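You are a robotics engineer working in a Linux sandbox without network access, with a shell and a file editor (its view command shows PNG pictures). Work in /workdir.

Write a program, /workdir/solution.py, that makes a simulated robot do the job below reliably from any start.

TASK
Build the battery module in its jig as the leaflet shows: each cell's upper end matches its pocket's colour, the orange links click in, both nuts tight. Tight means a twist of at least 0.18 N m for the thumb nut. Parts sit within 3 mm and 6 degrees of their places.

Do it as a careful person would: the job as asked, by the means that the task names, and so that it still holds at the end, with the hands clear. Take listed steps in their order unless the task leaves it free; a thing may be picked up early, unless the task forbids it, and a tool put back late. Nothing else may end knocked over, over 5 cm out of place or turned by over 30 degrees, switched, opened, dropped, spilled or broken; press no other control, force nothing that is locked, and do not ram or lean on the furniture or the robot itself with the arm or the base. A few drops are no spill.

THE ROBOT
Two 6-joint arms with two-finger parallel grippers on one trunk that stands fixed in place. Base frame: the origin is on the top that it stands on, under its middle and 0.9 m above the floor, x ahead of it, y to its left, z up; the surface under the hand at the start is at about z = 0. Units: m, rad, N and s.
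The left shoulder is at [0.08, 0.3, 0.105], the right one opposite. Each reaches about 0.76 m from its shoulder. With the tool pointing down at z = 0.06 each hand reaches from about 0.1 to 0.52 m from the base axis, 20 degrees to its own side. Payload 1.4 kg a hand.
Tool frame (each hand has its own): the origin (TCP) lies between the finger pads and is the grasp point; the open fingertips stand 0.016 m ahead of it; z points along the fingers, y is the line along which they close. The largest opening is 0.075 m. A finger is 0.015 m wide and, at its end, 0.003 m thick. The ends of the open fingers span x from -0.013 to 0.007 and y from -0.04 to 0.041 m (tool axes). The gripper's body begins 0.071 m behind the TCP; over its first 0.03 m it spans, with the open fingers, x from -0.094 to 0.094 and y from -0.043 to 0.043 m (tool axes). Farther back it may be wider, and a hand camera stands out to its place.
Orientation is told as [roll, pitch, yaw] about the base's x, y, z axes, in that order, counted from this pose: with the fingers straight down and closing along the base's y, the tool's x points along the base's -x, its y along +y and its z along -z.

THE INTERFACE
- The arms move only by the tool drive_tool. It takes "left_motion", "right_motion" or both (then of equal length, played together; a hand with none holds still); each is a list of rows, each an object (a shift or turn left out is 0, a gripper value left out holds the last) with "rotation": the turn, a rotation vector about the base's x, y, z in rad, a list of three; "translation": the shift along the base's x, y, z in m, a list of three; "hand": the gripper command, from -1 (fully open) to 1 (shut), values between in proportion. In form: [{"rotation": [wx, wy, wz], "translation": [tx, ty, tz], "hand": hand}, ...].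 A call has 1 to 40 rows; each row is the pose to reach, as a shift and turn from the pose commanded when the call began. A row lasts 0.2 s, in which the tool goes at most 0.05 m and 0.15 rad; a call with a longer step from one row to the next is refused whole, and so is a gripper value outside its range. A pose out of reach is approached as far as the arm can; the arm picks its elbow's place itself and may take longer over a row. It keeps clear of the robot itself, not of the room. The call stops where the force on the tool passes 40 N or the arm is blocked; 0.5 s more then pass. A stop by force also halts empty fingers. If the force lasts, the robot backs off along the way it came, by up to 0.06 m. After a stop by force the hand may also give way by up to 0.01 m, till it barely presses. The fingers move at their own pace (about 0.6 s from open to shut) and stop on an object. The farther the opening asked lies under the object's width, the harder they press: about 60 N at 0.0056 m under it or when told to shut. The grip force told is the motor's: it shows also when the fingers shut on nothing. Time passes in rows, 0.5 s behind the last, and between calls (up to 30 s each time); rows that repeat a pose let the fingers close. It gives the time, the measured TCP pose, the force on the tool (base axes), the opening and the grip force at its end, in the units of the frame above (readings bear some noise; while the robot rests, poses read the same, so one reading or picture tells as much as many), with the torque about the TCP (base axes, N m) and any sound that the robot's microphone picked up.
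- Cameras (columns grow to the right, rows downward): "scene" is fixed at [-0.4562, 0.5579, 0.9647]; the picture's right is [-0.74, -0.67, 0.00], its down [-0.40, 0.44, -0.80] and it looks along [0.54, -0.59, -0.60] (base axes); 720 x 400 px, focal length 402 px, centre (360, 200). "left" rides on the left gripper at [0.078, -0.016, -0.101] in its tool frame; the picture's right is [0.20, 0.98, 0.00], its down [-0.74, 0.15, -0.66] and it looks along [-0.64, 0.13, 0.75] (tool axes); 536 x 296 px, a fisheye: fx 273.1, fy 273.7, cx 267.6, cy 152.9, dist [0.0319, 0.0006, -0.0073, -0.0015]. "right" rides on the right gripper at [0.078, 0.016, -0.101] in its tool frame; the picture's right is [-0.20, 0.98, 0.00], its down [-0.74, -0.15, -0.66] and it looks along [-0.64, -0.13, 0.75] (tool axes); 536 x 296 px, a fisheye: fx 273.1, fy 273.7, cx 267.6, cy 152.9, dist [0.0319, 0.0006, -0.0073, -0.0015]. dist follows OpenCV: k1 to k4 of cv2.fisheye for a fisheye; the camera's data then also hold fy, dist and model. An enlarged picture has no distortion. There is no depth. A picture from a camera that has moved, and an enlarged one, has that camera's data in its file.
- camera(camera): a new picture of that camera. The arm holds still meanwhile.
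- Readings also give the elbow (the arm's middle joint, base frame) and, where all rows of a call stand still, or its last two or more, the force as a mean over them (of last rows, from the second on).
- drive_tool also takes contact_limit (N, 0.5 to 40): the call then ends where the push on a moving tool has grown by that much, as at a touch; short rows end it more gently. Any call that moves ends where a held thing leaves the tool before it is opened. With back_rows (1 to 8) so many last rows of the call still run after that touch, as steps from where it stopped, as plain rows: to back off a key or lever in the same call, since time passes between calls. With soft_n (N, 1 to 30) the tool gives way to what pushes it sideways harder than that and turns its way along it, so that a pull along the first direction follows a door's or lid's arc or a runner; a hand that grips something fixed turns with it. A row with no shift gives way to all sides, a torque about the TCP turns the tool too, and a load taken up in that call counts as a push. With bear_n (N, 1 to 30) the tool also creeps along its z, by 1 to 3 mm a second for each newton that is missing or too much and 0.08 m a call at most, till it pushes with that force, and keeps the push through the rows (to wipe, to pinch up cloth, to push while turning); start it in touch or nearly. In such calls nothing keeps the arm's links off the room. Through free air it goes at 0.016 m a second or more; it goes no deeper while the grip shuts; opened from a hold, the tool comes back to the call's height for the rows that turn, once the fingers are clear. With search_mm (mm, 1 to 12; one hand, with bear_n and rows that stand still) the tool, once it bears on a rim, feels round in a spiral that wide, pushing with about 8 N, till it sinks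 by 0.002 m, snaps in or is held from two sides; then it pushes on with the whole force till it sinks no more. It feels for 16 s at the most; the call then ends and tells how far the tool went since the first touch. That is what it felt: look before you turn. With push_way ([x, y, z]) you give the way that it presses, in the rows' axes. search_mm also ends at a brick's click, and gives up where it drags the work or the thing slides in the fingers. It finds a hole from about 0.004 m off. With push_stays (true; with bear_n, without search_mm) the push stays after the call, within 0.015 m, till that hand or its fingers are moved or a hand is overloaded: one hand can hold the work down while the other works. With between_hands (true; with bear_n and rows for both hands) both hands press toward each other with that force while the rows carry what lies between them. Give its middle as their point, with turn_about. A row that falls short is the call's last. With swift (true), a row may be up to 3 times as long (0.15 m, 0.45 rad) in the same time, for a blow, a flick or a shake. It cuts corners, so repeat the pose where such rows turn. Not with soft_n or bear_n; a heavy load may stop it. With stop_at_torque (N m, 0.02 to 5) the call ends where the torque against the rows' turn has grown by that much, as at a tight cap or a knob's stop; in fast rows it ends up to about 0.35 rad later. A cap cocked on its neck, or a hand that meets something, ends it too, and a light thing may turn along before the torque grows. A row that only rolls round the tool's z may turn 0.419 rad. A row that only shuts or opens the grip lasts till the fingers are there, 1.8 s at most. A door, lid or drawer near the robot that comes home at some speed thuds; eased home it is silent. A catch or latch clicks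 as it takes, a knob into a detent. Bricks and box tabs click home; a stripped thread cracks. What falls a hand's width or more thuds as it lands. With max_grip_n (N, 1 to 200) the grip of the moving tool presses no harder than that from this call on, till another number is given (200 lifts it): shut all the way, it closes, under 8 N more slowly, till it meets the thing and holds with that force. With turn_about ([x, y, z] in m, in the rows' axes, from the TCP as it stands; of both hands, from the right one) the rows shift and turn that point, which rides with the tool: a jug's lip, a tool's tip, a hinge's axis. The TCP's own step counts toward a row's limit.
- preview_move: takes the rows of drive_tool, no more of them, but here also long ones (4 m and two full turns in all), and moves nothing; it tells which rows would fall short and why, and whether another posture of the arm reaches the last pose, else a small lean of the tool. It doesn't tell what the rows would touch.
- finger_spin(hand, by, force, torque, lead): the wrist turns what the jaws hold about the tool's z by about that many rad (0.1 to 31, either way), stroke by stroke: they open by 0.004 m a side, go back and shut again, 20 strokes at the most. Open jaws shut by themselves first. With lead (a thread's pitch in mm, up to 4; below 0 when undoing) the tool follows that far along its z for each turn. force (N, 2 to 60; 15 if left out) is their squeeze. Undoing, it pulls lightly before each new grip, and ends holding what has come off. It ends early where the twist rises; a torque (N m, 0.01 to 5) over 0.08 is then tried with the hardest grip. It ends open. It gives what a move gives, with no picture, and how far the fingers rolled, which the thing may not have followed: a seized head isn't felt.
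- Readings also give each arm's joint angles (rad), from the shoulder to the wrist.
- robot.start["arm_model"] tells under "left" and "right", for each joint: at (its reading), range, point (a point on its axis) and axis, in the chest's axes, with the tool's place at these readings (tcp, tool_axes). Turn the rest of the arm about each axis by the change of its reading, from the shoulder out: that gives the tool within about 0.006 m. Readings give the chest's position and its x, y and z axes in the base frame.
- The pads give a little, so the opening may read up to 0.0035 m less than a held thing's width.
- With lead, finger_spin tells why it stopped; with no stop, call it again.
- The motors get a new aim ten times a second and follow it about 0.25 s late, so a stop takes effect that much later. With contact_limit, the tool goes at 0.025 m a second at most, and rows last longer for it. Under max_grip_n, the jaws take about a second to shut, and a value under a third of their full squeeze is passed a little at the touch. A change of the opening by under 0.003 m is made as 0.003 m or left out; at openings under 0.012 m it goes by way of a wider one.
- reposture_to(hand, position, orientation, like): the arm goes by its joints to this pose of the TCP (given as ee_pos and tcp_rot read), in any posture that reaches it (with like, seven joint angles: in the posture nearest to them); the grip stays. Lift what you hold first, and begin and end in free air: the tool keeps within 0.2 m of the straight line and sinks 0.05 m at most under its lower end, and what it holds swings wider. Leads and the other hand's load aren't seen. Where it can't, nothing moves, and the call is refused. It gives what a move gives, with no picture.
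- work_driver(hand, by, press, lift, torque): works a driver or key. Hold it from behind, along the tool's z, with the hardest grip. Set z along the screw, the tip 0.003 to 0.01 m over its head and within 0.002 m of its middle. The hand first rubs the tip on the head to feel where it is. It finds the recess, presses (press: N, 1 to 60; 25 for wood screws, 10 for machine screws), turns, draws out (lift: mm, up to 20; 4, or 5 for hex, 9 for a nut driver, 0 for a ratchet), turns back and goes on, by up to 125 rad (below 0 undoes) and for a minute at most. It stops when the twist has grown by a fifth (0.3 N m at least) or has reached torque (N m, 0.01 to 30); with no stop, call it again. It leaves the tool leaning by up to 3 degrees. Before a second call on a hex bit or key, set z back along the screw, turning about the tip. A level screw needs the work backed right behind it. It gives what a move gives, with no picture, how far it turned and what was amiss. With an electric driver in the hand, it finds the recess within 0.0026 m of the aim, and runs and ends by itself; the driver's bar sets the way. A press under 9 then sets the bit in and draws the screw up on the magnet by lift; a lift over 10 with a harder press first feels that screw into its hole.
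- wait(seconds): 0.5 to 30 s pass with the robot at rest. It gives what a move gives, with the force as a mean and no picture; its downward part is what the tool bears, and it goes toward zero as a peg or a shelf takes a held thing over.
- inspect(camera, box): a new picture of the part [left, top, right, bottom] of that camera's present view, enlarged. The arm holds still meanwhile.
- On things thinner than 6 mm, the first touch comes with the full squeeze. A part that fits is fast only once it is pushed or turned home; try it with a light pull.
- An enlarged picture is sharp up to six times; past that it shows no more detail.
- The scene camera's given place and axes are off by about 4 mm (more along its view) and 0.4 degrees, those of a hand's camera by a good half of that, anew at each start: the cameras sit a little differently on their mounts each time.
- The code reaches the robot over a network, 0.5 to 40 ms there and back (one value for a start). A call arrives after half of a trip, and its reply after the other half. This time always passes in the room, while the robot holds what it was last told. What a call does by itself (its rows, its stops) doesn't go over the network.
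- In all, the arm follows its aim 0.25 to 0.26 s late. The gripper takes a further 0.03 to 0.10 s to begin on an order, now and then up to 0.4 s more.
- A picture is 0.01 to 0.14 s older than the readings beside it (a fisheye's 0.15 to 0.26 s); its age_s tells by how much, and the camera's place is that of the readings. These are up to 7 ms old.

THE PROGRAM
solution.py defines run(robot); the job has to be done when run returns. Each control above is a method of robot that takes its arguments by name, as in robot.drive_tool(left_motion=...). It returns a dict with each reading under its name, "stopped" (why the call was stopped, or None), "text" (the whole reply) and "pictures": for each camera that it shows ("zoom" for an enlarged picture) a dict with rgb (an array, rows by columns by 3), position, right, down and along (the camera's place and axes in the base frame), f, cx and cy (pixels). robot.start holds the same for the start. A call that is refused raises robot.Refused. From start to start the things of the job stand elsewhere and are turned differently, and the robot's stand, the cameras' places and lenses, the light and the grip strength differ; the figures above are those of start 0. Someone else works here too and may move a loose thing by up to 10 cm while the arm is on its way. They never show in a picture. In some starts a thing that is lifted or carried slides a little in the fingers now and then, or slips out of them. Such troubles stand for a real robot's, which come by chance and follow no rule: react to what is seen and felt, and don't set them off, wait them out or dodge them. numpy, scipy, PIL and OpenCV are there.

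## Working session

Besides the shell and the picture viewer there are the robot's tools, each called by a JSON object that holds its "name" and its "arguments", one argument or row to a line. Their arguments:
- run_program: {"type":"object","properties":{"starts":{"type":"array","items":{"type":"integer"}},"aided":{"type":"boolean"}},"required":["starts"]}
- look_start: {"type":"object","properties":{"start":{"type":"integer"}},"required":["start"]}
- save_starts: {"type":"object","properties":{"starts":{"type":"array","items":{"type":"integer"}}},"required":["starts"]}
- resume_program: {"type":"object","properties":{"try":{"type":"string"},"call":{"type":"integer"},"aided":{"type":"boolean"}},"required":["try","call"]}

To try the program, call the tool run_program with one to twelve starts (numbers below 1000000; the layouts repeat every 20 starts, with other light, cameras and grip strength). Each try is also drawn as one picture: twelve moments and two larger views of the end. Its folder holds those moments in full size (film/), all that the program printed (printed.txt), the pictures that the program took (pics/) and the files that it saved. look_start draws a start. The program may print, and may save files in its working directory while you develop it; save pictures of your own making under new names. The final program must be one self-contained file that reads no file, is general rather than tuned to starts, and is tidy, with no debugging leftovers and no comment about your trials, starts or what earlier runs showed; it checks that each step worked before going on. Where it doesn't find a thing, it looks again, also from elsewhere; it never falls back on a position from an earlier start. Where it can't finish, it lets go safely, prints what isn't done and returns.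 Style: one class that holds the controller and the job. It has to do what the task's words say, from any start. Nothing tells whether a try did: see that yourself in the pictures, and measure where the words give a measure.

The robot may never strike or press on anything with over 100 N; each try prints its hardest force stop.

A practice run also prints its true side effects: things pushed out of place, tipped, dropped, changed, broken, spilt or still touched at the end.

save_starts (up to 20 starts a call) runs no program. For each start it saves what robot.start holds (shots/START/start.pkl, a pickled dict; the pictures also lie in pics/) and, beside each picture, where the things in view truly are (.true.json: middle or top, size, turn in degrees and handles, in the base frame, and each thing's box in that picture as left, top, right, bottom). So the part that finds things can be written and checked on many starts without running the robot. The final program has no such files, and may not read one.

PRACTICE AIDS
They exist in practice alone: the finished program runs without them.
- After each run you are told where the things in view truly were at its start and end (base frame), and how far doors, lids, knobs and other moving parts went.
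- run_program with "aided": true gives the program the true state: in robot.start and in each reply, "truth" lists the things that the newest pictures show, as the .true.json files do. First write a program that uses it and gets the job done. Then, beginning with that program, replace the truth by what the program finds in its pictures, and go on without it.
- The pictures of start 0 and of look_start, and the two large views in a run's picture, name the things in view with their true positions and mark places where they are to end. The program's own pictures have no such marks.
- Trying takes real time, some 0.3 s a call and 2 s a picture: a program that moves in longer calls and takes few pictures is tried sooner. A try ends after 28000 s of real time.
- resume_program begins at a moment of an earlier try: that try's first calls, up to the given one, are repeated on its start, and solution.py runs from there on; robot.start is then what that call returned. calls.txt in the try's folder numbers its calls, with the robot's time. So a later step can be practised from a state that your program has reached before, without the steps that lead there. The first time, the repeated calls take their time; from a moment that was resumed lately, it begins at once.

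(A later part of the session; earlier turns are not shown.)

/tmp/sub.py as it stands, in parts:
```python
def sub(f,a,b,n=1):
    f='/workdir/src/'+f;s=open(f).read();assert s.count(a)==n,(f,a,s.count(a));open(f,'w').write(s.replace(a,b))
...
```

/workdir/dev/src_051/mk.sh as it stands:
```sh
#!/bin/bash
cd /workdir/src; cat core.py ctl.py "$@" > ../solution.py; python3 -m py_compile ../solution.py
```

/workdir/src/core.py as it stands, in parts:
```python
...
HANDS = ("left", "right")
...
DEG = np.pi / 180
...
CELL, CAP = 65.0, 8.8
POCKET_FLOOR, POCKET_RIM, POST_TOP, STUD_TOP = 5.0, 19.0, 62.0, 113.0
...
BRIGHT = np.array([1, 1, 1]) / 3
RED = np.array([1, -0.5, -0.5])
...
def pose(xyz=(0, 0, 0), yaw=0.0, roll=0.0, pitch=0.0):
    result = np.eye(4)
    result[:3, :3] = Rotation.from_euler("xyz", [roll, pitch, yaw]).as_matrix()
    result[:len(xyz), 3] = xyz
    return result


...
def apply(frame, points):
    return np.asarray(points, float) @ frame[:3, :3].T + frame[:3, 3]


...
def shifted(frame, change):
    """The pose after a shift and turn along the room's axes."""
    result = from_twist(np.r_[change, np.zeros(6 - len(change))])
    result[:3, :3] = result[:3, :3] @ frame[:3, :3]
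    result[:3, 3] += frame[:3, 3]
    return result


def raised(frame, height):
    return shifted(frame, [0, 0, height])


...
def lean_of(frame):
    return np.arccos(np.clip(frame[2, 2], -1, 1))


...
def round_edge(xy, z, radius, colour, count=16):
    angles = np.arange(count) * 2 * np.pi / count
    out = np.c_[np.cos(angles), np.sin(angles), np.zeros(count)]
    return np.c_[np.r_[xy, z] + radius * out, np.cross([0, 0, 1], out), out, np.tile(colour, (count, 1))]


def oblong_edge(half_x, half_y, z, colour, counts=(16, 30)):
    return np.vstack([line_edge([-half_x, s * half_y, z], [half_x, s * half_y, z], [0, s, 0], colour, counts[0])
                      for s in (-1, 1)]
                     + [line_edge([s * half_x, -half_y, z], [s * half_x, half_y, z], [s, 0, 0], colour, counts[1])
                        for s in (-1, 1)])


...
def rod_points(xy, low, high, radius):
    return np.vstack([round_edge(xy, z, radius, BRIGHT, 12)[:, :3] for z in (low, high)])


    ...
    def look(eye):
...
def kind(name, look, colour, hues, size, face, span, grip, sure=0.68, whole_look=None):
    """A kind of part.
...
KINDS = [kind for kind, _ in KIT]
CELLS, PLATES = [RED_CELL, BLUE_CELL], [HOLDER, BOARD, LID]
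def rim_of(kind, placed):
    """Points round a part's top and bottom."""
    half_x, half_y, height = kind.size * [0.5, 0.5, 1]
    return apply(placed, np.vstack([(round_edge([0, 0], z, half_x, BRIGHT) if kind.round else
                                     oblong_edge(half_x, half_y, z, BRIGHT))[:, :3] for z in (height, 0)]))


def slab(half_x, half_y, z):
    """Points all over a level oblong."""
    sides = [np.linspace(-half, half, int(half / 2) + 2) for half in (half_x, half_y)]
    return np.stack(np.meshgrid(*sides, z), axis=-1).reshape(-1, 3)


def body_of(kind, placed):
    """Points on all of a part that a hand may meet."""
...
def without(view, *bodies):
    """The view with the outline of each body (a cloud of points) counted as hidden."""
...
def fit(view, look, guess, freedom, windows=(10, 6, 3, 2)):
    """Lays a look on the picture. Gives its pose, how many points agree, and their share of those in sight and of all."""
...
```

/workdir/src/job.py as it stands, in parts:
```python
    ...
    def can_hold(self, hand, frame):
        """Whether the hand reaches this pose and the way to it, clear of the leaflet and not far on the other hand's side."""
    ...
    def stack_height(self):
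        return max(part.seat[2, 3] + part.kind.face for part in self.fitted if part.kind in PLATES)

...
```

```bash
cd /workdir; grep -E "noticed.*ASTRAY|PLAN|DROPPED|<< (let_go|press_link|take) False|LOWER|TWIST|Error|AUDIT fit_nuts" runs/054_start242/dev.txt | sed -E 's/, /,/g;s/ +/ /g;s/np.float64//' | cut -c1-200 | head -70
```

```text
[350 t504 p1] << let_go False
[350 t504 p1] PLAN link [241,71,85,0,0,0] ('left',[241,71,105,0,0,-90],()) 0.0
[354 t507 p3] << take False
[359 t513 p6] noticed lin(245,56,87)ASTRAY[179,-1,-6]
[359 t513 p6] PLAN link [245,56,99,179,-1,-6] ('left',[245,57,103,1,-1,-96],([290,-66,25,180,0,84],[290,-66,30,0,0,-6],4)) 1.4
[362 t518 p8] noticed lin(244,56,86)ASTRAY[179,0,-6]
[381 t541 p13] PLAN link [290,-66,25,-180,0,-96] ('right',[281,-65,30,0,33,174],([268,-65,25,106,0,84],[265,-65,34,0,-41,-6],4)) 0.6
[386 t554 p15] noticed lin(274,-170,1) lin(293,-63,13)ASTRAY[180,0,-95] thu(212,-184,-1)
[407 t585 p20] PLAN link [267,-64,22,90,0,84] ('left',[275,-64,34,0,0,-6],([296,-64,22,90,0,-72],[288,-66,34,0,0,-162],4)) 1.7
[447 t644 p31] PLAN link [233,-45,22,90,0,-72] ('left',[219,-50,32,0,33,-162],([256,-84,15,16,0,72],[251,-83,32,0,-41,-18],4)) 0.6
[451 t648 p33] noticed lin(270,-213,2) lin(270,-174,2) lin(232,-49,10)ASTRAY[90,0,-73] thu(207,-190,-0) thu(207,-141,-0)
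[473 t681 p40] << take False
[494 t708 p44] LOWER True ('link',(-0.2))
[534 t775 p51] << take False
[537 t784 p52] noticed lin(339,66,-0)ASTRAY[0,0,-48]
[537 t784 p52] PLAN link [339,66,12,0,0,-48] ('left',[339,66,32,0,0,-48],()) 0.0
[540 t793 p53] noticed lin(339,63,0)ASTRAY[0,0,-49]
[584 t848 p62] LOWER True ('link',(0.5))
[643 t939 p72] LOWER False ('link',(1.9))
[653 t953 p73] LOWER True ('link',(0.1))
[709 t1037 p83] LOWER True ('link',(-0.1))
[769 t1122 p93] LOWER True ('link',(-1.7))
[810 t1176 p101] LOWER True ('protection board',(1.2))
[866 t1249 p115] LOWER True ('lid',(-0.0))
[922 t1321 p130] LOWER True ('thumb nut',(0.5))
[1022 t1553 p143] TWIST 0.29
[1069 t1619 p154] LOWER True ('thumb nut',(-0.9))
[1170 t1857 p167] TWIST 0.29
[1181 t1870 p168] TWIST 0.33
[1181 t1870 p168] AUDIT fit_nuts [0.26 0.13] boar(0,1,74;-91,0) cell(-16,1,5;-91,0) cell(-16,56,5;-89,0) cell(-17,-27,5;-1,180) cell(-17,-55,5;-85,0) cell(-17,29,5;-89,180) cell(16,-27,5;-41,0) cell(1
```

```bash
cd /workdir; grep "AUDIT fit_nuts" runs/054_start242/dev.txt | cut -c1-700; cd src; ./mk.sh job.py tail.py; cd ..; cp solution.py dev/clean_055.py; wc -l solution.py; awk 'length>130{print FILENAME":"FNR": "length}' solution.py; python3 -m pyflakes solution.py 2>&1 | head; python3 - <<'E'
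import re,ast
s=open('/workdir/solution.py').read();t=ast.parse(s)
names=[n.name for n in ast.walk(t) if isinstance(n,ast.FunctionDef)]+[x.id for n in t.body if isinstance(n,ast.Assign) for x in ast.walk(n.targets[0]) if isinstance(x,ast.Name)]
print('unused',[n for n in names if len(re.findall(r'\b'+n+r'\b',s))<2])
print(re.findall(r'.*(?:open\(|pickle|truth|print\().*',s))
E
sed -n 1,60p src/ctl.py; cat src/tail.py
```

```text
[1181 t1870 p168] AUDIT fit_nuts [0.26 0.13] boar(0,1,74;-91,0) cell(-16,1,5;-91,0) cell(-16,56,5;-89,0) cell(-17,-27,5;-1,180) cell(-17,-55,5;-85,0) cell(-17,29,5;-89,180) cell(16,-27,5;-41,0) cell(16,-55,5;-121,180) cell(16,1,5;-94,180) cell(16,29,5;-91,0) cell(16,56,5;-90,180) hold(-1,1,62;-90,0) lid(0,1,74;-91,0) link(-1,-27,71;-90,0) link(-1,-55,71;89,0) link(-1,1,71;-89,0)
1746 solution.py
solution.py:327: 131
solution.py:608: 133
solution.py:1071: 133
solution.py:1478: 132
solution.py:1484: 133
python3.13: No module named pyflakes
unused ['run', '__init__']
['            print("Not found so far:", ", ".join(kind.name for kind in self.missing()))', '            print("The module is built and both nuts are tight.")', '            print(f"Stopped, since {error}. Not done: {\', \'.join(name for name, _ in steps)}.")']


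class ModuleBuilder:
    """Drives the two arms and does the job."""

    def __init__(self, robot):
        self.robot = robot
        self.readings = robot.start
        self.arms = {hand: self.new_arm(hand) for hand in HANDS}
        self.base = None
        self.main, self.helper = HANDS
        self.loose, self.fitted, self.rack = [], [], []
        self.upset, self.last_seen = set(), None
        self.dice = np.random.default_rng(0)
        self.snaps, self.snags, self.twists = 0, 0, []

    # ---- Kinematics ----

    def new_arm(self, hand):
        start = self.robot.start
        model, picture = start["arm_model"][hand], start["pictures"][hand]
        chest = np.array(start["chest position"])
        axes = np.array(model["axis"])[JOINTS]
        tool, camera = pose(1000 * (chest + model["tcp"])), pose(1000 * np.array(picture["position"]))
        tool[:3, :3] = Rotation.from_matrix(np.array(model["tool_axes"]).T * [-1, 1, -1]).as_matrix()
        camera[:3, :3] = Rotation.from_matrix(np.c_[picture["right"], picture["down"], picture["along"]]).as_matrix()
        limits = np.array(model["range"])[JOINTS] + [0.03, -0.03]
        limits[2, 0] = STRAIGHTEST_ELBOW
        return SimpleNamespace(
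            axes=axes / np.linalg.norm(axes, axis=1)[:, None], pivots=1000 * (chest + np.array(model["point"])[JOINTS]),
            home=np.array(model["at"])[JOINTS], limits=limits, tool=tool,
            mount=inverse(self.read_pose(hand)) @ camera, offsets=np.zeros(6), shift=np.zeros(3),
            aim=self.read_pose(hand), rests=1, sightings=[], held=None, side=1 if hand == "left" else -1,
            lens=(picture["f"], [picture["cx"], picture["cy"]], picture["rgb"].shape[1::-1]))

    def read_pose(self, hand):
        roll, pitch, yaw = self.readings[hand + "_tcp_rot"]
        return pose(1000 * np.array(self.readings[hand + "_ee_pos"]), yaw, roll, pitch)

    def read_joints(self, hand):
        return np.array(self.readings[hand + "_joint angles"])[JOINTS]

    def width(self, hand):
        return 1000 * self.readings[hand + "_width"]

    def chain(self, hand, joints):
        """The hand's pose at these joint angles, its Jacobian, and where the joints are."""
        arm, frame, axes, pivots = self.arms[hand], np.eye(4), [], []
        for axis, pivot, angle in zip(arm.axes, arm.pivots, joints - arm.home):
            axes.append(frame[:3, :3] @ axis)
            pivots.append(apply(frame, pivot))
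            link = from_twist(np.r_[pivot, angle * axis])
            link[:3, 3] -= link[:3, :3] @ pivot
            frame = frame @ link
        frame = frame @ arm.tool
        return frame, np.c_[np.cross(axes, frame[:3, 3] - np.array(pivots)), axes].T, np.array(pivots)

    def correction(self, hand, joints):
        """What turns a pose as read into the true one, in this posture."""
        arm = self.arms[hand]


def run(robot):
    ModuleBuilder(robot).build()
```

```bash
cd /workdir; awk 'length>126{print FNR": "$0}' solution.py
```

```text
327:     return apply(placed, np.vstack([slab(kind.span / 2, half_y, height), oblong_edge(*kind.size[:2] / 2, kind.face, BRIGHT)[:, :3],
374:     """The ways to hold a part that rests at this roll: also a plate off its middle, a link by its sides, a cell by its ends."""
608:                 guesses.append(pose((upper + lower) / 2, np.arctan2(x, -y), np.arctan2(np.hypot(x, y), z)) @ pose([0, 0, -CELL / 2]))
1064:         """Whether a fallen part is a missing one of this kind, and rests on something. A lying cell passes for either colour."""
1071:         enlarged = self.look(view.arm, np.vstack([rim_of(kind, shifted(placed, step)) for step in 8 * np.r_[np.eye(3), -np.eye(3)]]))
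1091:         return [part for part in self.loose + self.fitted if part.kind in CELLS and lean_of(part.pose) < 6 * DEG and not covered]
1101:         """Hands and poses to look for parts from, all over the bench. Once one is lost, those round its last place come first."""
1130:         points = [body_of(part.kind, part.pose) for part in self.loose + self.fitted if all(part is not other for other in skip)]
1132:         module += [round_edge(xy, z, 3 if z > POST_TOP else 9, RED)[:, :3] for xy in STUDS for z in np.linspace(11, STUD_TOP, 7)]
1195:             all(self.can_hold(hand, shifted(spot, [0, 0, 0, 0, 0, turn * DEG]) @ hold) for turn in (-7, 7)) for hand in HANDS))
1241:         """A standing cell that keeps the hands from a stray part, and the hand, hold and end poses to put it aside, or None."""
1478:         bodies = [apply(self.base, rod_points(xy, max(POST_TOP, self.stack_height() if level else 0), STUD_TOP, 3)) for xy in STUDS]
1484:         found = fit(without(view, *bodies), look, raised(self.base, level), (3, 3, 1.5, 0.3 * DEG, 0.3 * DEG, 1 * DEG), (8, 5, 3, 2))
```

```bash
cd /workdir; python3 - <<'E'
exec(open('/tmp/sub.py').read())
sub('core.py','''    return apply(placed, np.vstack([slab(kind.span / 2, half_y, height), oblong_edge(*kind.size[:2] / 2, kind.face, BRIGHT)[:, :3],
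                                    oblong_edge(*kind.size[:2] / 2, 0, BRIGHT)[:, :3]]))''','''    sides = [oblong_edge(*kind.size[:2] / 2, z, BRIGHT)[:, :3] for z in (kind.face, 0)]
    return apply(placed, np.vstack([slab(kind.span / 2, half_y, height), *sides]))''')
sub('core.py','''"""The ways to hold a part that rests at this roll: also a plate off its middle, a link by its sides, a cell by its ends."""''','''"""The ways to hold a part at this roll: also a plate off its middle, a link by its sides, a cell by its ends."""''')
sub('core.py','''                guesses.append(pose((upper + lower) / 2, np.arctan2(x, -y), np.arctan2(np.hypot(x, y), z)) @ pose([0, 0, -CELL / 2]))''','''                middle = pose((upper + lower) / 2, np.arctan2(x, -y), np.arctan2(np.hypot(x, y), z))
                guesses.append(middle @ pose([0, 0, -CELL / 2]))''')
sub('job.py','''"""Whether a fallen part is a missing one of this kind, and rests on something. A lying cell passes for either colour."""''','''"""Whether a fallen part is a missing one of this kind and does not float. A lying cell passes for either colour."""''')
sub('job.py','''        enlarged = self.look(view.arm, np.vstack([rim_of(kind, shifted(placed, step)) for step in 8 * np.r_[np.eye(3), -np.eye(3)]]))''','''        around = [rim_of(kind, shifted(placed, step)) for step in 8 * np.r_[np.eye(3), -np.eye(3)]]
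        enlarged = self.look(view.arm, np.vstack(around))''')
sub('job.py','''        return [part for part in self.loose + self.fitted if part.kind in CELLS and lean_of(part.pose) < 6 * DEG and not covered]''','''        return [part for part in self.loose + self.fitted
                if part.kind in CELLS and lean_of(part.pose) < 6 * DEG and not covered]''')
sub('job.py','''"""Hands and poses to look for parts from, all over the bench. Once one is lost, those round its last place come first."""''','''"""Hands and poses to look for parts from. Once a part is lost, those round its last place come first."""''')
sub('job.py','''        points = [body_of(part.kind, part.pose) for part in self.loose + self.fitted if all(part is not other for other in skip)]''','''        points = [body_of(part.kind, part.pose) for part in self.loose + self.fitted
                  if all(part is not other for other in skip)]''')
sub('job.py','''        module += [round_edge(xy, z, 3 if z > POST_TOP else 9, RED)[:, :3] for xy in STUDS for z in np.linspace(11, STUD_TOP, 7)]''','''        module += [round_edge(xy, z, 3 if z > POST_TOP else 9, RED)[:, :3]
                   for xy in STUDS for z in np.linspace(11, STUD_TOP, 7)]''')
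sub('job.py','''            all(self.can_hold(hand, shifted(spot, [0, 0, 0, 0, 0, turn * DEG]) @ hold) for turn in (-7, 7)) for hand in HANDS))''','''            all(self.can_hold(hand, shifted(spot, [0, 0, 0, 0, 0, turn * DEG]) @ hold) for turn in (-7, 7))
            for hand in HANDS))''')
sub('job.py','''"""A standing cell that keeps the hands from a stray part, and the hand, hold and end poses to put it aside, or None."""''','''"""A standing cell that bars the way to a stray part, with the hand, hold and end poses to put it aside, or None."""''')
sub('job.py','''        bodies = [apply(self.base, rod_points(xy, max(POST_TOP, self.stack_height() if level else 0), STUD_TOP, 3)) for xy in STUDS]''','''        bare = max(POST_TOP, self.stack_height() if level else 0)
        bodies = [apply(self.base, rod_points(xy, bare, STUD_TOP, 3)) for xy in STUDS]''')
sub('job.py','''        found = fit(without(view, *bodies), look, raised(self.base, level), (3, 3, 1.5, 0.3 * DEG, 0.3 * DEG, 1 * DEG), (8, 5, 3, 2))''','''        freedom = (3, 3, 1.5, 0.3 * DEG, 0.3 * DEG, 1 * DEG)
        found = fit(without(view, *bodies), look, raised(self.base, level), freedom, (8, 5, 3, 2))''')
E
cd src; ./mk.sh job.py tail.py; cd ..; cp solution.py dev/clean_055.py; rm -rf dev/src_055; cp -r src dev/src_055; awk 'length>126' solution.py | wc -l; python3 - <<'E'
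exec(open('/workdir/solution.py').read())
print([body_of(k,pose()).shape for k in KINDS])
E
```

```text
0
[(112, 3), (112, 3), (1017, 3), (274, 3), (644, 3), (1017, 3), (112, 3)]
```

{"name": "run_program", "arguments": {
  "starts": [173,174,175,176,177,178,179,180,181,182,183,184]
}}

```text
start 173: the program ran to its end; ended at 1563 s after 1065 calls; force stops 0; side effects: none; picture: runs/055_start173/film.png
truly, at the start (base frame, m): module cell middle [0.284, 0.401, 0.045], turned -90.0 degrees; module cell middle [0.284, 0.329, 0.045], turned -90.0 degrees; module cell middle [0.284, 0.365, 0.045], turned -90.0 degrees; module cell middle [0.284, 0.293, 0.045], turned -90.0 degrees; module cell middle [0.284, 0.257, 0.045], turned -90.0 degrees; module cell middle [0.328, 0.401, 0.045], turned -90.0 degrees; module cell middle [0.328, 0.329, 0.045], turned -90.0 degrees; module cell middle [0.328, 0.365, 0.045], turned -90.0 degrees; module cell middle [0.328, 0.293, 0.045], turned -90.0 degrees; module cell middle [0.328, 0.257, 0.045], turned -90.0 degrees; upper cell holder middle [0.356, 0.127, 0.018], turned -90.0 degrees; protection board middle [0.386, 0.329, 0.023], turned -90.0 degrees; module lid middle [0.382, -0.214, 0.026], turned -90.0 degrees; cell link middle [0.286, -0.132, 0.019], turned -90.0 degrees; cell link middle [0.286, -0.17, 0.019], turned -90.0 degrees; cell link middle [0.286, -0.208, 0.019], turned -90.0 degrees
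truly, at the end (base frame, m): module cell middle [0.273, 0.155, 0.05], turned -91.0 degrees; module cell middle [0.273, 0.071, 0.05], turned -120.0 degrees; module cell middle [0.273, 0.099, 0.05], turned -46.0 degrees; module cell middle [0.239, 0.155, 0.05], turned -92.0 degrees; module cell middle [0.24, 0.071, 0.05], turned -91.0 degrees; module cell middle [0.273, 0.183, 0.05], turned -91.0 degrees; module cell middle [0.24, 0.183, 0.05], turned -92.0 degrees; module cell middle [0.273, 0.127, 0.05], turned -91.0 degrees; module cell middle [0.24, 0.127, 0.05], turned -91.0 degrees; module cell middle [0.24, 0.099, 0.05], turned 0.0 degrees; upper cell holder middle [0.257, 0.127, 0.08], turned -90.0 degrees; protection board middle [0.256, 0.126, 0.097], turned -90.0 degrees; module lid middle [0.257, 0.126, 0.099], turned -90.0 degrees; thumb nut middle [0.256, 0.045, 0.119], turned -174.0 degrees; thumb nut middle [0.256, 0.209, 0.119], turned 178.0 degrees; wheel hub bearing middle [0.32, -0.47, 0.041], slid to 0.0 (shut 0.0, open 0.007)
truly, parts that move: wheel hub bearing slides from 0 (shut) to 7 (open) mm: 0 at the start, 0 to 0 on the way, 0 at the end
The module is built and both nuts are tight.

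start 174: the program ran to its end; ended at 1593 s after 1068 calls; force stops 0; side effects: none; picture: runs/055_start174/film.png
truly, at the start (base frame, m): module cell middle [0.284, 0.401, 0.045], turned -90.0 degrees; module cell middle [0.284, 0.329, 0.045], turned -90.0 degrees; module cell middle [0.284, 0.365, 0.045], turned -90.0 degrees; module cell middle [0.284, 0.293, 0.045], turned -90.0 degrees; module cell middle [0.284, 0.257, 0.045], turned -90.0 degrees; module cell middle [0.328, 0.401, 0.045], turned -90.0 degrees; module cell middle [0.328, 0.329, 0.045], turned -90.0 degrees; module cell middle [0.328, 0.365, 0.045], turned -90.0 degrees; module cell middle [0.328, 0.293, 0.045], turned -90.0 degrees; module cell middle [0.328, 0.257, 0.045], turned -90.0 degrees; upper cell holder middle [0.356, 0.127, 0.018], turned -90.0 degrees; protection board middle [0.386, 0.329, 0.023], turned -90.0 degrees; module lid middle [0.382, -0.214, 0.026], turned -90.0 degrees; cell link middle [0.286, -0.132, 0.019], turned -90.0 degrees; cell link middle [0.286, -0.17, 0.019], turned -90.0 degrees; cell link middle [0.286, -0.208, 0.019], turned -90.0 degrees
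truly, at the end (base frame, m): module cell middle [0.273, 0.155, 0.05], turned -76.0 degrees; module cell middle [0.272, 0.071, 0.05], turned -120.0 degrees; module cell middle [0.272, 0.099, 0.05], turned -45.0 degrees; module cell middle [0.24, 0.154, 0.05], turned -87.0 degrees; module cell middle [0.24, 0.07, 0.05], turned -90.0 degrees; module cell middle [0.273, 0.183, 0.05], turned -89.0 degrees; module cell middle [0.239, 0.183, 0.05], turned -90.0 degrees; module cell middle [0.273, 0.127, 0.05], turned -91.0 degrees; module cell middle [0.24, 0.127, 0.05], turned -90.0 degrees; module cell middle [0.239, 0.099, 0.05], turned -166.0 degrees; upper cell holder middle [0.256, 0.127, 0.08], turned -90.0 degrees; protection board middle [0.257, 0.127, 0.097], turned -90.0 degrees; module lid middle [0.256, 0.127, 0.099], turned -90.0 degrees; thumb nut middle [0.256, 0.045, 0.119], turned -84.0 degrees; thumb nut middle [0.256, 0.209, 0.119], turned -159.0 degrees; wheel hub bearing middle [0.32, -0.47, 0.041], slid to 0.0 (shut 0.0, open 0.007)
truly, parts that move: wheel hub bearing slides from 0 (shut) to 7 (open) mm: 0 at the start, 0 to 0 on the way, 0 at the end
The module is built and both nuts are tight.

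start 175: the program ran to its end; ended at 1588 s after 1052 calls; force stops 0; side effects: none; picture: runs/055_start175/film.png
truly, at the start (base frame, m): module cell middle [0.284, 0.401, 0.045], turned -90.0 degrees; module cell middle [0.284, 0.329, 0.045], turned -90.0 degrees; module cell middle [0.284, 0.365, 0.045], turned -90.0 degrees; module cell middle [0.284, 0.293, 0.045], turned -90.0 degrees; module cell middle [0.284, 0.257, 0.045], turned -90.0 degrees; module cell middle [0.328, 0.401, 0.045], turned -90.0 degrees; module cell middle [0.328, 0.329, 0.045], turned -90.0 degrees; module cell middle [0.328, 0.365, 0.045], turned -90.0 degrees; module cell middle [0.328, 0.293, 0.045], turned -90.0 degrees; module cell middle [0.328, 0.257, 0.045], turned -90.0 degrees; upper cell holder middle [0.356, 0.127, 0.018], turned -90.0 degrees; protection board middle [0.386, 0.329, 0.023], turned -90.0 degrees; module lid middle [0.382, -0.214, 0.026], turned -90.0 degrees; cell link middle [0.286, -0.132, 0.019], turned -90.0 degrees; cell link middle [0.286, -0.17, 0.019], turned -90.0 degrees; cell link middle [0.286, -0.208, 0.019], turned -90.0 degrees
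truly, at the end (base frame, m): module cell middle [0.273, 0.155, 0.05], turned -90.0 degrees; module cell middle [0.272, 0.071, 0.05], turned -119.0 degrees; module cell middle [0.272, 0.099, 0.05], turned -45.0 degrees; module cell middle [0.239, 0.155, 0.05], turned -92.0 degrees; module cell middle [0.239, 0.072, 0.05], turned -33.0 degrees; module cell middle [0.273, 0.183, 0.05], turned -92.0 degrees; module cell middle [0.24, 0.183, 0.05], turned -93.0 degrees; module cell middle [0.273, 0.127, 0.05], turned -92.0 degrees; module cell middle [0.24, 0.128, 0.05], turned -89.0 degrees; module cell middle [0.239, 0.099, 0.05], turned -80.0 degrees; upper cell holder middle [0.255, 0.127, 0.08], turned -90.0 degrees; protection board middle [0.255, 0.127, 0.097], turned -90.0 degrees; module lid middle [0.255, 0.127, 0.099], turned -90.0 degrees; thumb nut middle [0.256, 0.045, 0.119], turned 160.0 degrees; wheel hub bearing middle [0.32, -0.47, 0.041], slid to 0.0 (shut 0.0, open 0.007); wheel hub middle [0.32, -0.47, 0.019], turned 0.0 degrees
truly, parts that move: wheel hub bearing slides from 0 (shut) to 7 (open) mm: 0 at the start, 0 to 0 on the way, 0 at the end
The module is built and both nuts are tight.

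start 176: the program ran to its end; ended at 1592 s after 1049 calls; force stops 0; side effects: none; picture: runs/055_start176/film.png
truly, at the start (base frame, m): module cell middle [0.284, 0.401, 0.045], turned -90.0 degrees; module cell middle [0.284, 0.329, 0.045], turned -90.0 degrees; module cell middle [0.284, 0.365, 0.045], turned -90.0 degrees; module cell middle [0.284, 0.293, 0.045], turned -90.0 degrees; module cell middle [0.284, 0.257, 0.045], turned -90.0 degrees; module cell middle [0.328, 0.401, 0.045], turned -90.0 degrees; module cell middle [0.328, 0.329, 0.045], turned -90.0 degrees; module cell middle [0.328, 0.365, 0.045], turned -90.0 degrees; module cell middle [0.328, 0.293, 0.045], turned -90.0 degrees; module cell middle [0.328, 0.257, 0.045], turned -90.0 degrees; upper cell holder middle [0.356, 0.127, 0.018], turned -90.0 degrees; protection board middle [0.386, 0.329, 0.023], turned -90.0 degrees; module lid middle [0.382, -0.214, 0.026], turned -90.0 degrees; cell link middle [0.286, -0.132, 0.019], turned -90.0 degrees; cell link middle [0.286, -0.17, 0.019], turned -90.0 degrees; cell link middle [0.286, -0.208, 0.019], turned -90.0 degrees
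truly, at the end (base frame, m): module cell middle [0.273, 0.155, 0.05], turned -90.0 degrees; module cell middle [0.273, 0.071, 0.05], turned -120.0 degrees; module cell middle [0.272, 0.099, 0.05], turned -45.0 degrees; module cell middle [0.24, 0.155, 0.05], turned -91.0 degrees; module cell middle [0.239, 0.071, 0.05], turned -29.0 degrees; module cell middle [0.273, 0.183, 0.05], turned -90.0 degrees; module cell middle [0.24, 0.183, 0.05], turned -90.0 degrees; module cell middle [0.273, 0.127, 0.05], turned -90.0 degrees; module cell middle [0.24, 0.127, 0.05], turned -90.0 degrees; module cell middle [0.239, 0.099, 0.05], turned -75.0 degrees; upper cell holder middle [0.256, 0.127, 0.08], turned -90.0 degrees; protection board middle [0.255, 0.127, 0.097], turned -90.0 degrees; module lid middle [0.256, 0.127, 0.099], turned -90.0 degrees; thumb nut middle [0.256, 0.045, 0.119], turned 161.0 degrees; wheel hub bearing middle [0.32, -0.47, 0.041], slid to 0.0 (shut 0.0, open 0.007); wheel hub middle [0.32, -0.47, 0.019], turned 0.0 degrees
truly, parts that move: wheel hub bearing slides from 0 (shut) to 7 (open) mm: 0 at the start, 0 to 0 on the way, 0 at the end
The module is built and both nuts are tight.

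start 177: the program ran to its end; ended at 1584 s after 1064 calls; force stops 0; side effects: none; picture: runs/055_start177/film.png
truly, at the start (base frame, m): module cell middle [0.284, 0.401, 0.045], turned -90.0 degrees; module cell middle [0.284, 0.329, 0.045], turned -90.0 degrees; module cell middle [0.284, 0.365, 0.045], turned -90.0 degrees; module cell middle [0.284, 0.293, 0.045], turned -90.0 degrees; module cell middle [0.284, 0.257, 0.045], turned -90.0 degrees; module cell middle [0.328, 0.401, 0.045], turned -90.0 degrees; module cell middle [0.328, 0.329, 0.045], turned -90.0 degrees; module cell middle [0.328, 0.365, 0.045], turned -90.0 degrees; module cell middle [0.328, 0.293, 0.045], turned -90.0 degrees; module cell middle [0.328, 0.257, 0.045], turned -90.0 degrees; upper cell holder middle [0.356, 0.127, 0.018], turned -90.0 degrees; protection board middle [0.386, 0.329, 0.023], turned -90.0 degrees; module lid middle [0.382, -0.214, 0.026], turned -90.0 degrees; cell link middle [0.286, -0.132, 0.019], turned -90.0 degrees; cell link middle [0.286, -0.17, 0.019], turned -90.0 degrees; cell link middle [0.286, -0.208, 0.019], turned -90.0 degrees
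truly, at the end (base frame, m): module cell middle [0.272, 0.156, 0.05], turned -74.0 degrees; module cell middle [0.272, 0.072, 0.05], turned -120.0 degrees; module cell middle [0.271, 0.099, 0.05], turned -44.0 degrees; module cell middle [0.239, 0.156, 0.05], turned -90.0 degrees; module cell middle [0.239, 0.071, 0.05], turned -111.0 degrees; module cell middle [0.272, 0.184, 0.05], turned -89.0 degrees; module cell middle [0.24, 0.184, 0.05], turned -89.0 degrees; module cell middle [0.273, 0.128, 0.05], turned -89.0 degrees; module cell middle [0.239, 0.128, 0.05], turned -89.0 degrees; module cell middle [0.239, 0.1, 0.05], turned -72.0 degrees; upper cell holder middle [0.255, 0.127, 0.08], turned -90.0 degrees; protection board middle [0.255, 0.127, 0.097], turned -90.0 degrees; module lid middle [0.255, 0.127, 0.099], turned -90.0 degrees; thumb nut middle [0.256, 0.045, 0.119], turned -89.0 degrees; thumb nut middle [0.256, 0.209, 0.119], turned -168.0 degrees; wheel hub bearing middle [0.32, -0.47, 0.041], slid to 0.0 (shut 0.0, open 0.007)
truly, parts that move: wheel hub bearing slides from 0 (shut) to 7 (open) mm: 0 at the start, 0 to 0 on the way, 0 at the end
The module is built and both nuts are tight.

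start 178: the program ran to its end; ended at 1560 s after 1035 calls; force stops 0; side effects: none; picture: runs/055_start178/film.png
truly, at the start (base frame, m): module cell middle [0.284, 0.401, 0.045], turned -90.0 degrees; module cell middle [0.284, 0.329, 0.045], turned -90.0 degrees; module cell middle [0.284, 0.365, 0.045], turned -90.0 degrees; module cell middle [0.284, 0.293, 0.045], turned -90.0 degrees; module cell middle [0.284, 0.257, 0.045], turned -90.0 degrees; module cell middle [0.328, 0.401, 0.045], turned -90.0 degrees; module cell middle [0.328, 0.329, 0.045], turned -90.0 degrees; module cell middle [0.328, 0.365, 0.045], turned -90.0 degrees; module cell middle [0.328, 0.293, 0.045], turned -90.0 degrees; module cell middle [0.328, 0.257, 0.045], turned -90.0 degrees; upper cell holder middle [0.356, 0.127, 0.018], turned -90.0 degrees; protection board middle [0.386, 0.329, 0.023], turned -90.0 degrees; module lid middle [0.382, -0.214, 0.026], turned -90.0 degrees; cell link middle [0.286, -0.132, 0.019], turned -90.0 degrees; cell link middle [0.286, -0.17, 0.019], turned -90.0 degrees; cell link middle [0.286, -0.208, 0.019], turned -90.0 degrees
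truly, at the end (base frame, m): module cell middle [0.273, 0.155, 0.05], turned -91.0 degrees; module cell middle [0.272, 0.071, 0.05], turned -120.0 degrees; module cell middle [0.272, 0.099, 0.05], turned -45.0 degrees; module cell middle [0.239, 0.156, 0.05], turned -92.0 degrees; module cell middle [0.239, 0.072, 0.05], turned -30.0 degrees; module cell middle [0.273, 0.183, 0.05], turned -90.0 degrees; module cell middle [0.239, 0.183, 0.05], turned -90.0 degrees; module cell middle [0.272, 0.127, 0.05], turned -90.0 degrees; module cell middle [0.24, 0.127, 0.05], turned -90.0 degrees; module cell middle [0.239, 0.1, 0.05], turned -2.0 degrees; upper cell holder middle [0.256, 0.128, 0.08], turned -90.0 degrees; protection board middle [0.256, 0.128, 0.097], turned -91.0 degrees; module lid middle [0.255, 0.128, 0.099], turned -90.0 degrees; thumb nut middle [0.256, 0.045, 0.119], turned -71.0 degrees; thumb nut middle [0.256, 0.209, 0.119], turned 169.0 degrees; wheel hub bearing middle [0.32, -0.47, 0.041], slid to 0.0 (shut 0.0, open 0.007)
truly, parts that move: wheel hub bearing slides from 0 (shut) to 7 (open) mm: 0 at the start, 0 to 0 on the way, 0 at the end
The module is built and both nuts are tight.

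start 179: the program ran to its end; ended at 1544 s after 1006 calls; force stops 0; side effects: none; picture: runs/055_start179/film.png
truly, at the start (base frame, m): module cell middle [0.284, 0.401, 0.045], turned -90.0 degrees; module cell middle [0.284, 0.329, 0.045], turned -90.0 degrees; module cell middle [0.284, 0.365, 0.045], turned -90.0 degrees; module cell middle [0.284, 0.293, 0.045], turned -90.0 degrees; module cell middle [0.284, 0.257, 0.045], turned -90.0 degrees; module cell middle [0.328, 0.401, 0.045], turned -90.0 degrees; module cell middle [0.328, 0.329, 0.045], turned -90.0 degrees; module cell middle [0.328, 0.365, 0.045], turned -90.0 degrees; module cell middle [0.328, 0.293, 0.045], turned -90.0 degrees; module cell middle [0.328, 0.257, 0.045], turned -90.0 degrees; upper cell holder middle [0.356, 0.127, 0.018], turned -90.0 degrees; protection board middle [0.386, 0.329, 0.023], turned -90.0 degrees; module lid middle [0.382, -0.214, 0.026], turned -90.0 degrees; cell link middle [0.286, -0.132, 0.019], turned -90.0 degrees; cell link middle [0.286, -0.17, 0.019], turned -90.0 degrees; cell link middle [0.286, -0.208, 0.019], turned -90.0 degrees
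truly, at the end (base frame, m): module cell middle [0.273, 0.155, 0.05], turned -90.0 degrees; module cell middle [0.273, 0.071, 0.05], turned 0.0 degrees; module cell middle [0.272, 0.099, 0.05], turned -42.0 degrees; module cell middle [0.24, 0.155, 0.05], turned -92.0 degrees; module cell middle [0.239, 0.071, 0.05], turned -89.0 degrees; module cell middle [0.273, 0.183, 0.05], turned -90.0 degrees; module cell middle [0.24, 0.183, 0.05], turned -91.0 degrees; module cell middle [0.273, 0.127, 0.05], turned -90.0 degrees; module cell middle [0.239, 0.127, 0.05], turned -91.0 degrees; module cell middle [0.24, 0.099, 0.05], turned -74.0 degrees; upper cell holder middle [0.256, 0.127, 0.08], turned -90.0 degrees; protection board middle [0.255, 0.127, 0.097], turned -90.0 degrees; module lid middle [0.256, 0.127, 0.099], turned -91.0 degrees; thumb nut middle [0.256, 0.045, 0.119], turned -90.0 degrees; wheel hub bearing middle [0.32, -0.47, 0.041], slid to 0.0 (shut 0.0, open 0.007); wheel hub middle [0.32, -0.47, 0.019], turned 0.0 degrees
truly, parts that move: wheel hub bearing slides from 0 (shut) to 7 (open) mm: 0 at the start, 0 to 0 on the way, 0 at the end
The module is built and both nuts are tight.

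start 180: the program ran to its end; ended at 1591 s after 1055 calls; force stops 0; side effects: none; picture: runs/055_start180/film.png
truly, at the start (base frame, m): module cell middle [0.284, 0.401, 0.045], turned -90.0 degrees; module cell middle [0.284, 0.329, 0.045], turned -90.0 degrees; module cell middle [0.284, 0.365, 0.045], turned -90.0 degrees; module cell middle [0.284, 0.293, 0.045], turned -90.0 degrees; module cell middle [0.284, 0.257, 0.045], turned -90.0 degrees; module cell middle [0.328, 0.401, 0.045], turned -90.0 degrees; module cell middle [0.328, 0.329, 0.045], turned -90.0 degrees; module cell middle [0.328, 0.365, 0.045], turned -90.0 degrees; module cell middle [0.328, 0.293, 0.045], turned -90.0 degrees; module cell middle [0.328, 0.257, 0.045], turned -90.0 degrees; upper cell holder middle [0.356, 0.127, 0.018], turned -90.0 degrees; protection board middle [0.386, 0.329, 0.023], turned -90.0 degrees; module lid middle [0.382, -0.214, 0.026], turned -90.0 degrees; cell link middle [0.286, -0.132, 0.019], turned -90.0 degrees; cell link middle [0.286, -0.17, 0.019], turned -90.0 degrees; cell link middle [0.286, -0.208, 0.019], turned -90.0 degrees
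truly, at the end (base frame, m): module cell middle [0.273, 0.155, 0.05], turned -90.0 degrees; module cell middle [0.272, 0.071, 0.05], turned -120.0 degrees; module cell middle [0.272, 0.099, 0.05], turned -45.0 degrees; module cell middle [0.24, 0.156, 0.05], turned -104.0 degrees; module cell middle [0.239, 0.071, 0.05], turned -117.0 degrees; module cell middle [0.273, 0.183, 0.05], turned -90.0 degrees; module cell middle [0.24, 0.183, 0.05], turned -90.0 degrees; module cell middle [0.273, 0.127, 0.05], turned -91.0 degrees; module cell middle [0.24, 0.127, 0.05], turned -89.0 degrees; module cell middle [0.24, 0.1, 0.05], turned 0.0 degrees; upper cell holder middle [0.255, 0.128, 0.08], turned -90.0 degrees; protection board middle [0.255, 0.128, 0.097], turned -90.0 degrees; module lid middle [0.256, 0.127, 0.099], turned -91.0 degrees; thumb nut middle [0.256, 0.045, 0.119], turned -77.0 degrees; wheel hub bearing middle [0.32, -0.47, 0.041], slid to 0.0 (shut 0.0, open 0.007); wheel hub middle [0.32, -0.47, 0.019], turned 0.0 degrees
truly, parts that move: wheel hub bearing slides from 0 (shut) to 7 (open) mm: 0 at the start, 0 to 0 on the way, 0 at the end
The module is built and both nuts are tight.

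start 181: the program ran to its end; ended at 1556 s after 1010 calls; force stops 0; side effects: none; picture: runs/055_start181/film.png
truly, at the start (base frame, m): module cell middle [0.284, 0.401, 0.045], turned -90.0 degrees; module cell middle [0.284, 0.329, 0.045], turned -90.0 degrees; module cell middle [0.284, 0.365, 0.045], turned -90.0 degrees; module cell middle [0.284, 0.293, 0.045], turned -90.0 degrees; module cell middle [0.284, 0.257, 0.045], turned -90.0 degrees; module cell middle [0.328, 0.401, 0.045], turned -90.0 degrees; module cell middle [0.328, 0.329, 0.045], turned -90.0 degrees; module cell middle [0.328, 0.365, 0.045], turned -90.0 degrees; module cell middle [0.328, 0.293, 0.045], turned -90.0 degrees; module cell middle [0.328, 0.257, 0.045], turned -90.0 degrees; upper cell holder middle [0.356, 0.127, 0.018], turned -90.0 degrees; protection board middle [0.386, 0.329, 0.023], turned -90.0 degrees; module lid middle [0.382, -0.214, 0.026], turned -90.0 degrees; cell link middle [0.286, -0.132, 0.019], turned -90.0 degrees; cell link middle [0.286, -0.17, 0.019], turned -90.0 degrees; cell link middle [0.286, -0.208, 0.019], turned -90.0 degrees
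truly, at the end (base frame, m): module cell middle [0.272, 0.155, 0.05], turned -89.0 degrees; module cell middle [0.272, 0.071, 0.05], turned -120.0 degrees; module cell middle [0.272, 0.099, 0.05], turned -46.0 degrees; module cell middle [0.24, 0.156, 0.05], turned -89.0 degrees; module cell middle [0.239, 0.071, 0.05], turned -90.0 degrees; module cell middle [0.273, 0.183, 0.05], turned -90.0 degrees; module cell middle [0.24, 0.183, 0.05], turned -89.0 degrees; module cell middle [0.272, 0.127, 0.05], turned -90.0 degrees; module cell middle [0.239, 0.127, 0.05], turned -89.0 degrees; module cell middle [0.239, 0.099, 0.05], turned 1.0 degrees; upper cell holder middle [0.256, 0.127, 0.08], turned -90.0 degrees; protection board middle [0.256, 0.127, 0.097], turned -90.0 degrees; module lid middle [0.256, 0.128, 0.099], turned -90.0 degrees; thumb nut middle [0.256, 0.045, 0.119], turned -74.0 degrees; wheel hub bearing middle [0.32, -0.47, 0.041], slid to 0.0 (shut 0.0, open 0.007); wheel hub middle [0.32, -0.47, 0.019], turned 0.0 degrees
truly, parts that move: wheel hub bearing slides from 0 (shut) to 7 (open) mm: 0 at the start, 0 to 0 on the way, 0 at the end
The module is built and both nuts are tight.

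start 182: the program ran to its end; ended at 1526 s after 990 calls; force stops 0; side effects: none; picture: runs/055_start182/film.png
truly, at the start (base frame, m): module cell middle [0.284, 0.401, 0.045], turned -90.0 degrees; module cell middle [0.284, 0.329, 0.045], turned -90.0 degrees; module cell middle [0.284, 0.365, 0.045], turned -90.0 degrees; module cell middle [0.284, 0.293, 0.045], turned -90.0 degrees; module cell middle [0.284, 0.257, 0.045], turned -90.0 degrees; module cell middle [0.328, 0.401, 0.045], turned -90.0 degrees; module cell middle [0.328, 0.329, 0.045], turned -90.0 degrees; module cell middle [0.328, 0.365, 0.045], turned -90.0 degrees; module cell middle [0.328, 0.293, 0.045], turned -90.0 degrees; module cell middle [0.328, 0.257, 0.045], turned -90.0 degrees; upper cell holder middle [0.356, 0.127, 0.018], turned -90.0 degrees; protection board middle [0.386, 0.329, 0.023], turned -90.0 degrees; module lid middle [0.382, -0.214, 0.026], turned -90.0 degrees; cell link middle [0.286, -0.132, 0.019], turned -90.0 degrees; cell link middle [0.286, -0.17, 0.019], turned -90.0 degrees; cell link middle [0.286, -0.208, 0.019], turned -90.0 degrees
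truly, at the end (base frame, m): module cell middle [0.273, 0.155, 0.05], turned -90.0 degrees; module cell middle [0.272, 0.072, 0.05], turned -121.0 degrees; module cell middle [0.272, 0.099, 0.05], turned -45.0 degrees; module cell middle [0.24, 0.155, 0.05], turned -91.0 degrees; module cell middle [0.239, 0.072, 0.05], turned -28.0 degrees; module cell middle [0.272, 0.183, 0.05], turned -91.0 degrees; module cell middle [0.239, 0.184, 0.05], turned -90.0 degrees; module cell middle [0.272, 0.127, 0.05], turned -91.0 degrees; module cell middle [0.239, 0.128, 0.05], turned -91.0 degrees; module cell middle [0.24, 0.1, 0.05], turned 0.0 degrees; upper cell holder middle [0.256, 0.128, 0.08], turned -91.0 degrees; protection board middle [0.256, 0.128, 0.097], turned -91.0 degrees; module lid middle [0.256, 0.128, 0.099], turned -91.0 degrees; thumb nut middle [0.256, 0.045, 0.119], turned 162.0 degrees; thumb nut middle [0.256, 0.209, 0.119], turned 168.0 degrees; wheel hub bearing middle [0.32, -0.47, 0.041], slid to 0.0 (shut 0.0, open 0.007)
truly, parts that move: wheel hub bearing slides from 0 (shut) to 7 (open) mm: 0 at the start, 0 to 0 on the way, 0 at the end
The module is built and both nuts are tight.

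start 183: the program ran to its end; ended at 1535 s after 1027 calls; force stops 0; side effects: none; picture: runs/055_start183/film.png
truly, at the start (base frame, m): module cell middle [0.284, 0.401, 0.045], turned -90.0 degrees; module cell middle [0.284, 0.329, 0.045], turned -90.0 degrees; module cell middle [0.284, 0.365, 0.045], turned -90.0 degrees; module cell middle [0.284, 0.293, 0.045], turned -90.0 degrees; module cell middle [0.284, 0.257, 0.045], turned -90.0 degrees; module cell middle [0.328, 0.401, 0.045], turned -90.0 degrees; module cell middle [0.328, 0.329, 0.045], turned -90.0 degrees; module cell middle [0.328, 0.365, 0.045], turned -90.0 degrees; module cell middle [0.328, 0.293, 0.045], turned -90.0 degrees; module cell middle [0.328, 0.257, 0.045], turned -90.0 degrees; upper cell holder middle [0.356, 0.127, 0.018], turned -90.0 degrees; protection board middle [0.386, 0.329, 0.023], turned -90.0 degrees; module lid middle [0.382, -0.214, 0.026], turned -90.0 degrees; cell link middle [0.286, -0.132, 0.019], turned -90.0 degrees; cell link middle [0.286, -0.17, 0.019], turned -90.0 degrees; cell link middle [0.286, -0.208, 0.019], turned -90.0 degrees
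truly, at the end (base frame, m): module cell middle [0.273, 0.155, 0.05], turned -90.0 degrees; module cell middle [0.273, 0.071, 0.05], turned -121.0 degrees; module cell middle [0.272, 0.099, 0.05], turned -45.0 degrees; module cell middle [0.24, 0.155, 0.05], turned -90.0 degrees; module cell middle [0.239, 0.071, 0.05], turned -86.0 degrees; module cell middle [0.272, 0.183, 0.05], turned -90.0 degrees; module cell middle [0.24, 0.183, 0.05], turned -91.0 degrees; module cell middle [0.272, 0.127, 0.05], turned -90.0 degrees; module cell middle [0.24, 0.127, 0.05], turned -91.0 degrees; module cell middle [0.239, 0.1, 0.05], turned -79.0 degrees; upper cell holder middle [0.256, 0.128, 0.08], turned -91.0 degrees; protection board middle [0.255, 0.128, 0.097], turned -90.0 degrees; module lid middle [0.256, 0.127, 0.099], turned -90.0 degrees; thumb nut middle [0.256, 0.045, 0.119], turned -91.0 degrees; wheel hub bearing middle [0.32, -0.47, 0.041], slid to 0.0 (shut 0.0, open 0.007); wheel hub middle [0.32, -0.47, 0.019], turned 0.0 degrees
truly, parts that move: wheel hub bearing slides from 0 (shut) to 7 (open) mm: 0 at the start, 0 to 0 on the way, 0 at the end
The module is built and both nuts are tight.

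start 184: the program ran to its end; ended at 1569 s after 998 calls; force stops 0; side effects: none; picture: runs/055_start184/film.png
truly, at the start (base frame, m): module cell middle [0.284, 0.401, 0.045], turned -90.0 degrees; module cell middle [0.284, 0.329, 0.045], turned -90.0 degrees; module cell middle [0.284, 0.365, 0.045], turned -90.0 degrees; module cell middle [0.284, 0.293, 0.045], turned -90.0 degrees; module cell middle [0.284, 0.257, 0.045], turned -90.0 degrees; module cell middle [0.328, 0.401, 0.045], turned -90.0 degrees; module cell middle [0.328, 0.329, 0.045], turned -90.0 degrees; module cell middle [0.328, 0.365, 0.045], turned -90.0 degrees; module cell middle [0.328, 0.293, 0.045], turned -90.0 degrees; module cell middle [0.328, 0.257, 0.045], turned -90.0 degrees; upper cell holder middle [0.356, 0.127, 0.018], turned -90.0 degrees; protection board middle [0.386, 0.329, 0.023], turned -90.0 degrees; module lid middle [0.382, -0.214, 0.026], turned -90.0 degrees; cell link middle [0.286, -0.132, 0.019], turned -90.0 degrees; cell link middle [0.286, -0.17, 0.019], turned -90.0 degrees; cell link middle [0.286, -0.208, 0.019], turned -90.0 degrees
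truly, at the end (base frame, m): module cell middle [0.273, 0.155, 0.05], turned -90.0 degrees; module cell middle [0.272, 0.071, 0.05], turned -119.0 degrees; module cell middle [0.272, 0.1, 0.05], turned -45.0 degrees; module cell middle [0.24, 0.156, 0.05], turned -89.0 degrees; module cell middle [0.239, 0.071, 0.05], turned -88.0 degrees; module cell middle [0.273, 0.183, 0.05], turned -90.0 degrees; module cell middle [0.239, 0.184, 0.05], turned -91.0 degrees; module cell middle [0.272, 0.128, 0.05], turned -90.0 degrees; module cell middle [0.24, 0.128, 0.05], turned -90.0 degrees; module cell middle [0.239, 0.099, 0.05], turned 2.0 degrees; upper cell holder middle [0.255, 0.128, 0.08], turned -90.0 degrees; protection board middle [0.255, 0.128, 0.097], turned -90.0 degrees; module lid middle [0.256, 0.128, 0.099], turned -90.0 degrees; thumb nut middle [0.256, 0.045, 0.119], turned -72.0 degrees; wheel hub bearing middle [0.32, -0.47, 0.041], slid to 0.0 (shut 0.0, open 0.007); wheel hub middle [0.32, -0.47, 0.019], turned 0.0 degrees
truly, parts that move: wheel hub bearing slides from 0 (shut) to 7 (open) mm: 0 at the start, 0 to 0 on the way, 0 at the end
The module is built and both nuts are tight.
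```

```bash
cd /workdir; cat dev/check.py; python3 dev/check.py 055_; cmp solution.py dev/clean_055.py && echo same
```

```text
import cv2,sys,glob,json,numpy as np
rows=[]
for d in [x for a in sys.argv[1:] for x in sorted(glob.glob(f'/workdir/runs/{a}*'))]:
    fs=sorted(glob.glob(d+'/pics/*_zoom.png'),key=lambda f:int(f.split('/')[-1].split('_')[0]));J=[json.load(open(f[:-3]+'json')) for f in fs]
    def img(i):
        return cv2.imread(fs[i]) 
    def frac(i,lo,hi):
        h=cv2.cvtColor(cv2.resize(img(i),(134,134)),cv2.COLOR_BGR2HSV)[:85,25:100];return ((h[...,0]>=lo)&(h[...,0]<=hi)&(h[...,1]>110)&(h[...,2]>70)).mean()
    pos=np.array([j['position'] for j in J]);al=np.array([j['along'] for j in J]);n=np.array([int(f.split('/')[-1].split('_')[0]) for f in fs])
    st=[i for i in range(len(fs)) if abs(pos[i,2]-.250)<.014 and abs(pos[i,1]-.205)<.022 and al[i,1]<-.5 and n[i]>250 and abs(pos[i,0]-.25)<.05]
    a=st[0];c=max(st,key=lambda i:frac(i,5,17));g=max(st,key=lambda i:frac(i,50,90))
    nuts=[i for i in range(len(fs)) if n[i]>n[-1]-160];k=len(fs)-1
    b=max(nuts,key=lambda i:i if np.linalg.norm(pos[i]-pos[k])>.1 else -1)
    ims=[]
    for i in (a,c,g,b,k):
        im=cv2.resize(img(i),(160,160),interpolation=cv2.INTER_AREA);cv2.putText(im,f'{d[-3:]}:{n[i]}',(2,12),0,.4,(0,255,0),1);ims.append(im)
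    rows.append(np.hstack(ims))
rows+=[0*rows[0]]*(len(rows)%2)
cv2.imwrite('/tmp/m.png',np.vstack([np.hstack(rows[i:i+2]) for i in range(0,len(rows),2)]))
same
```

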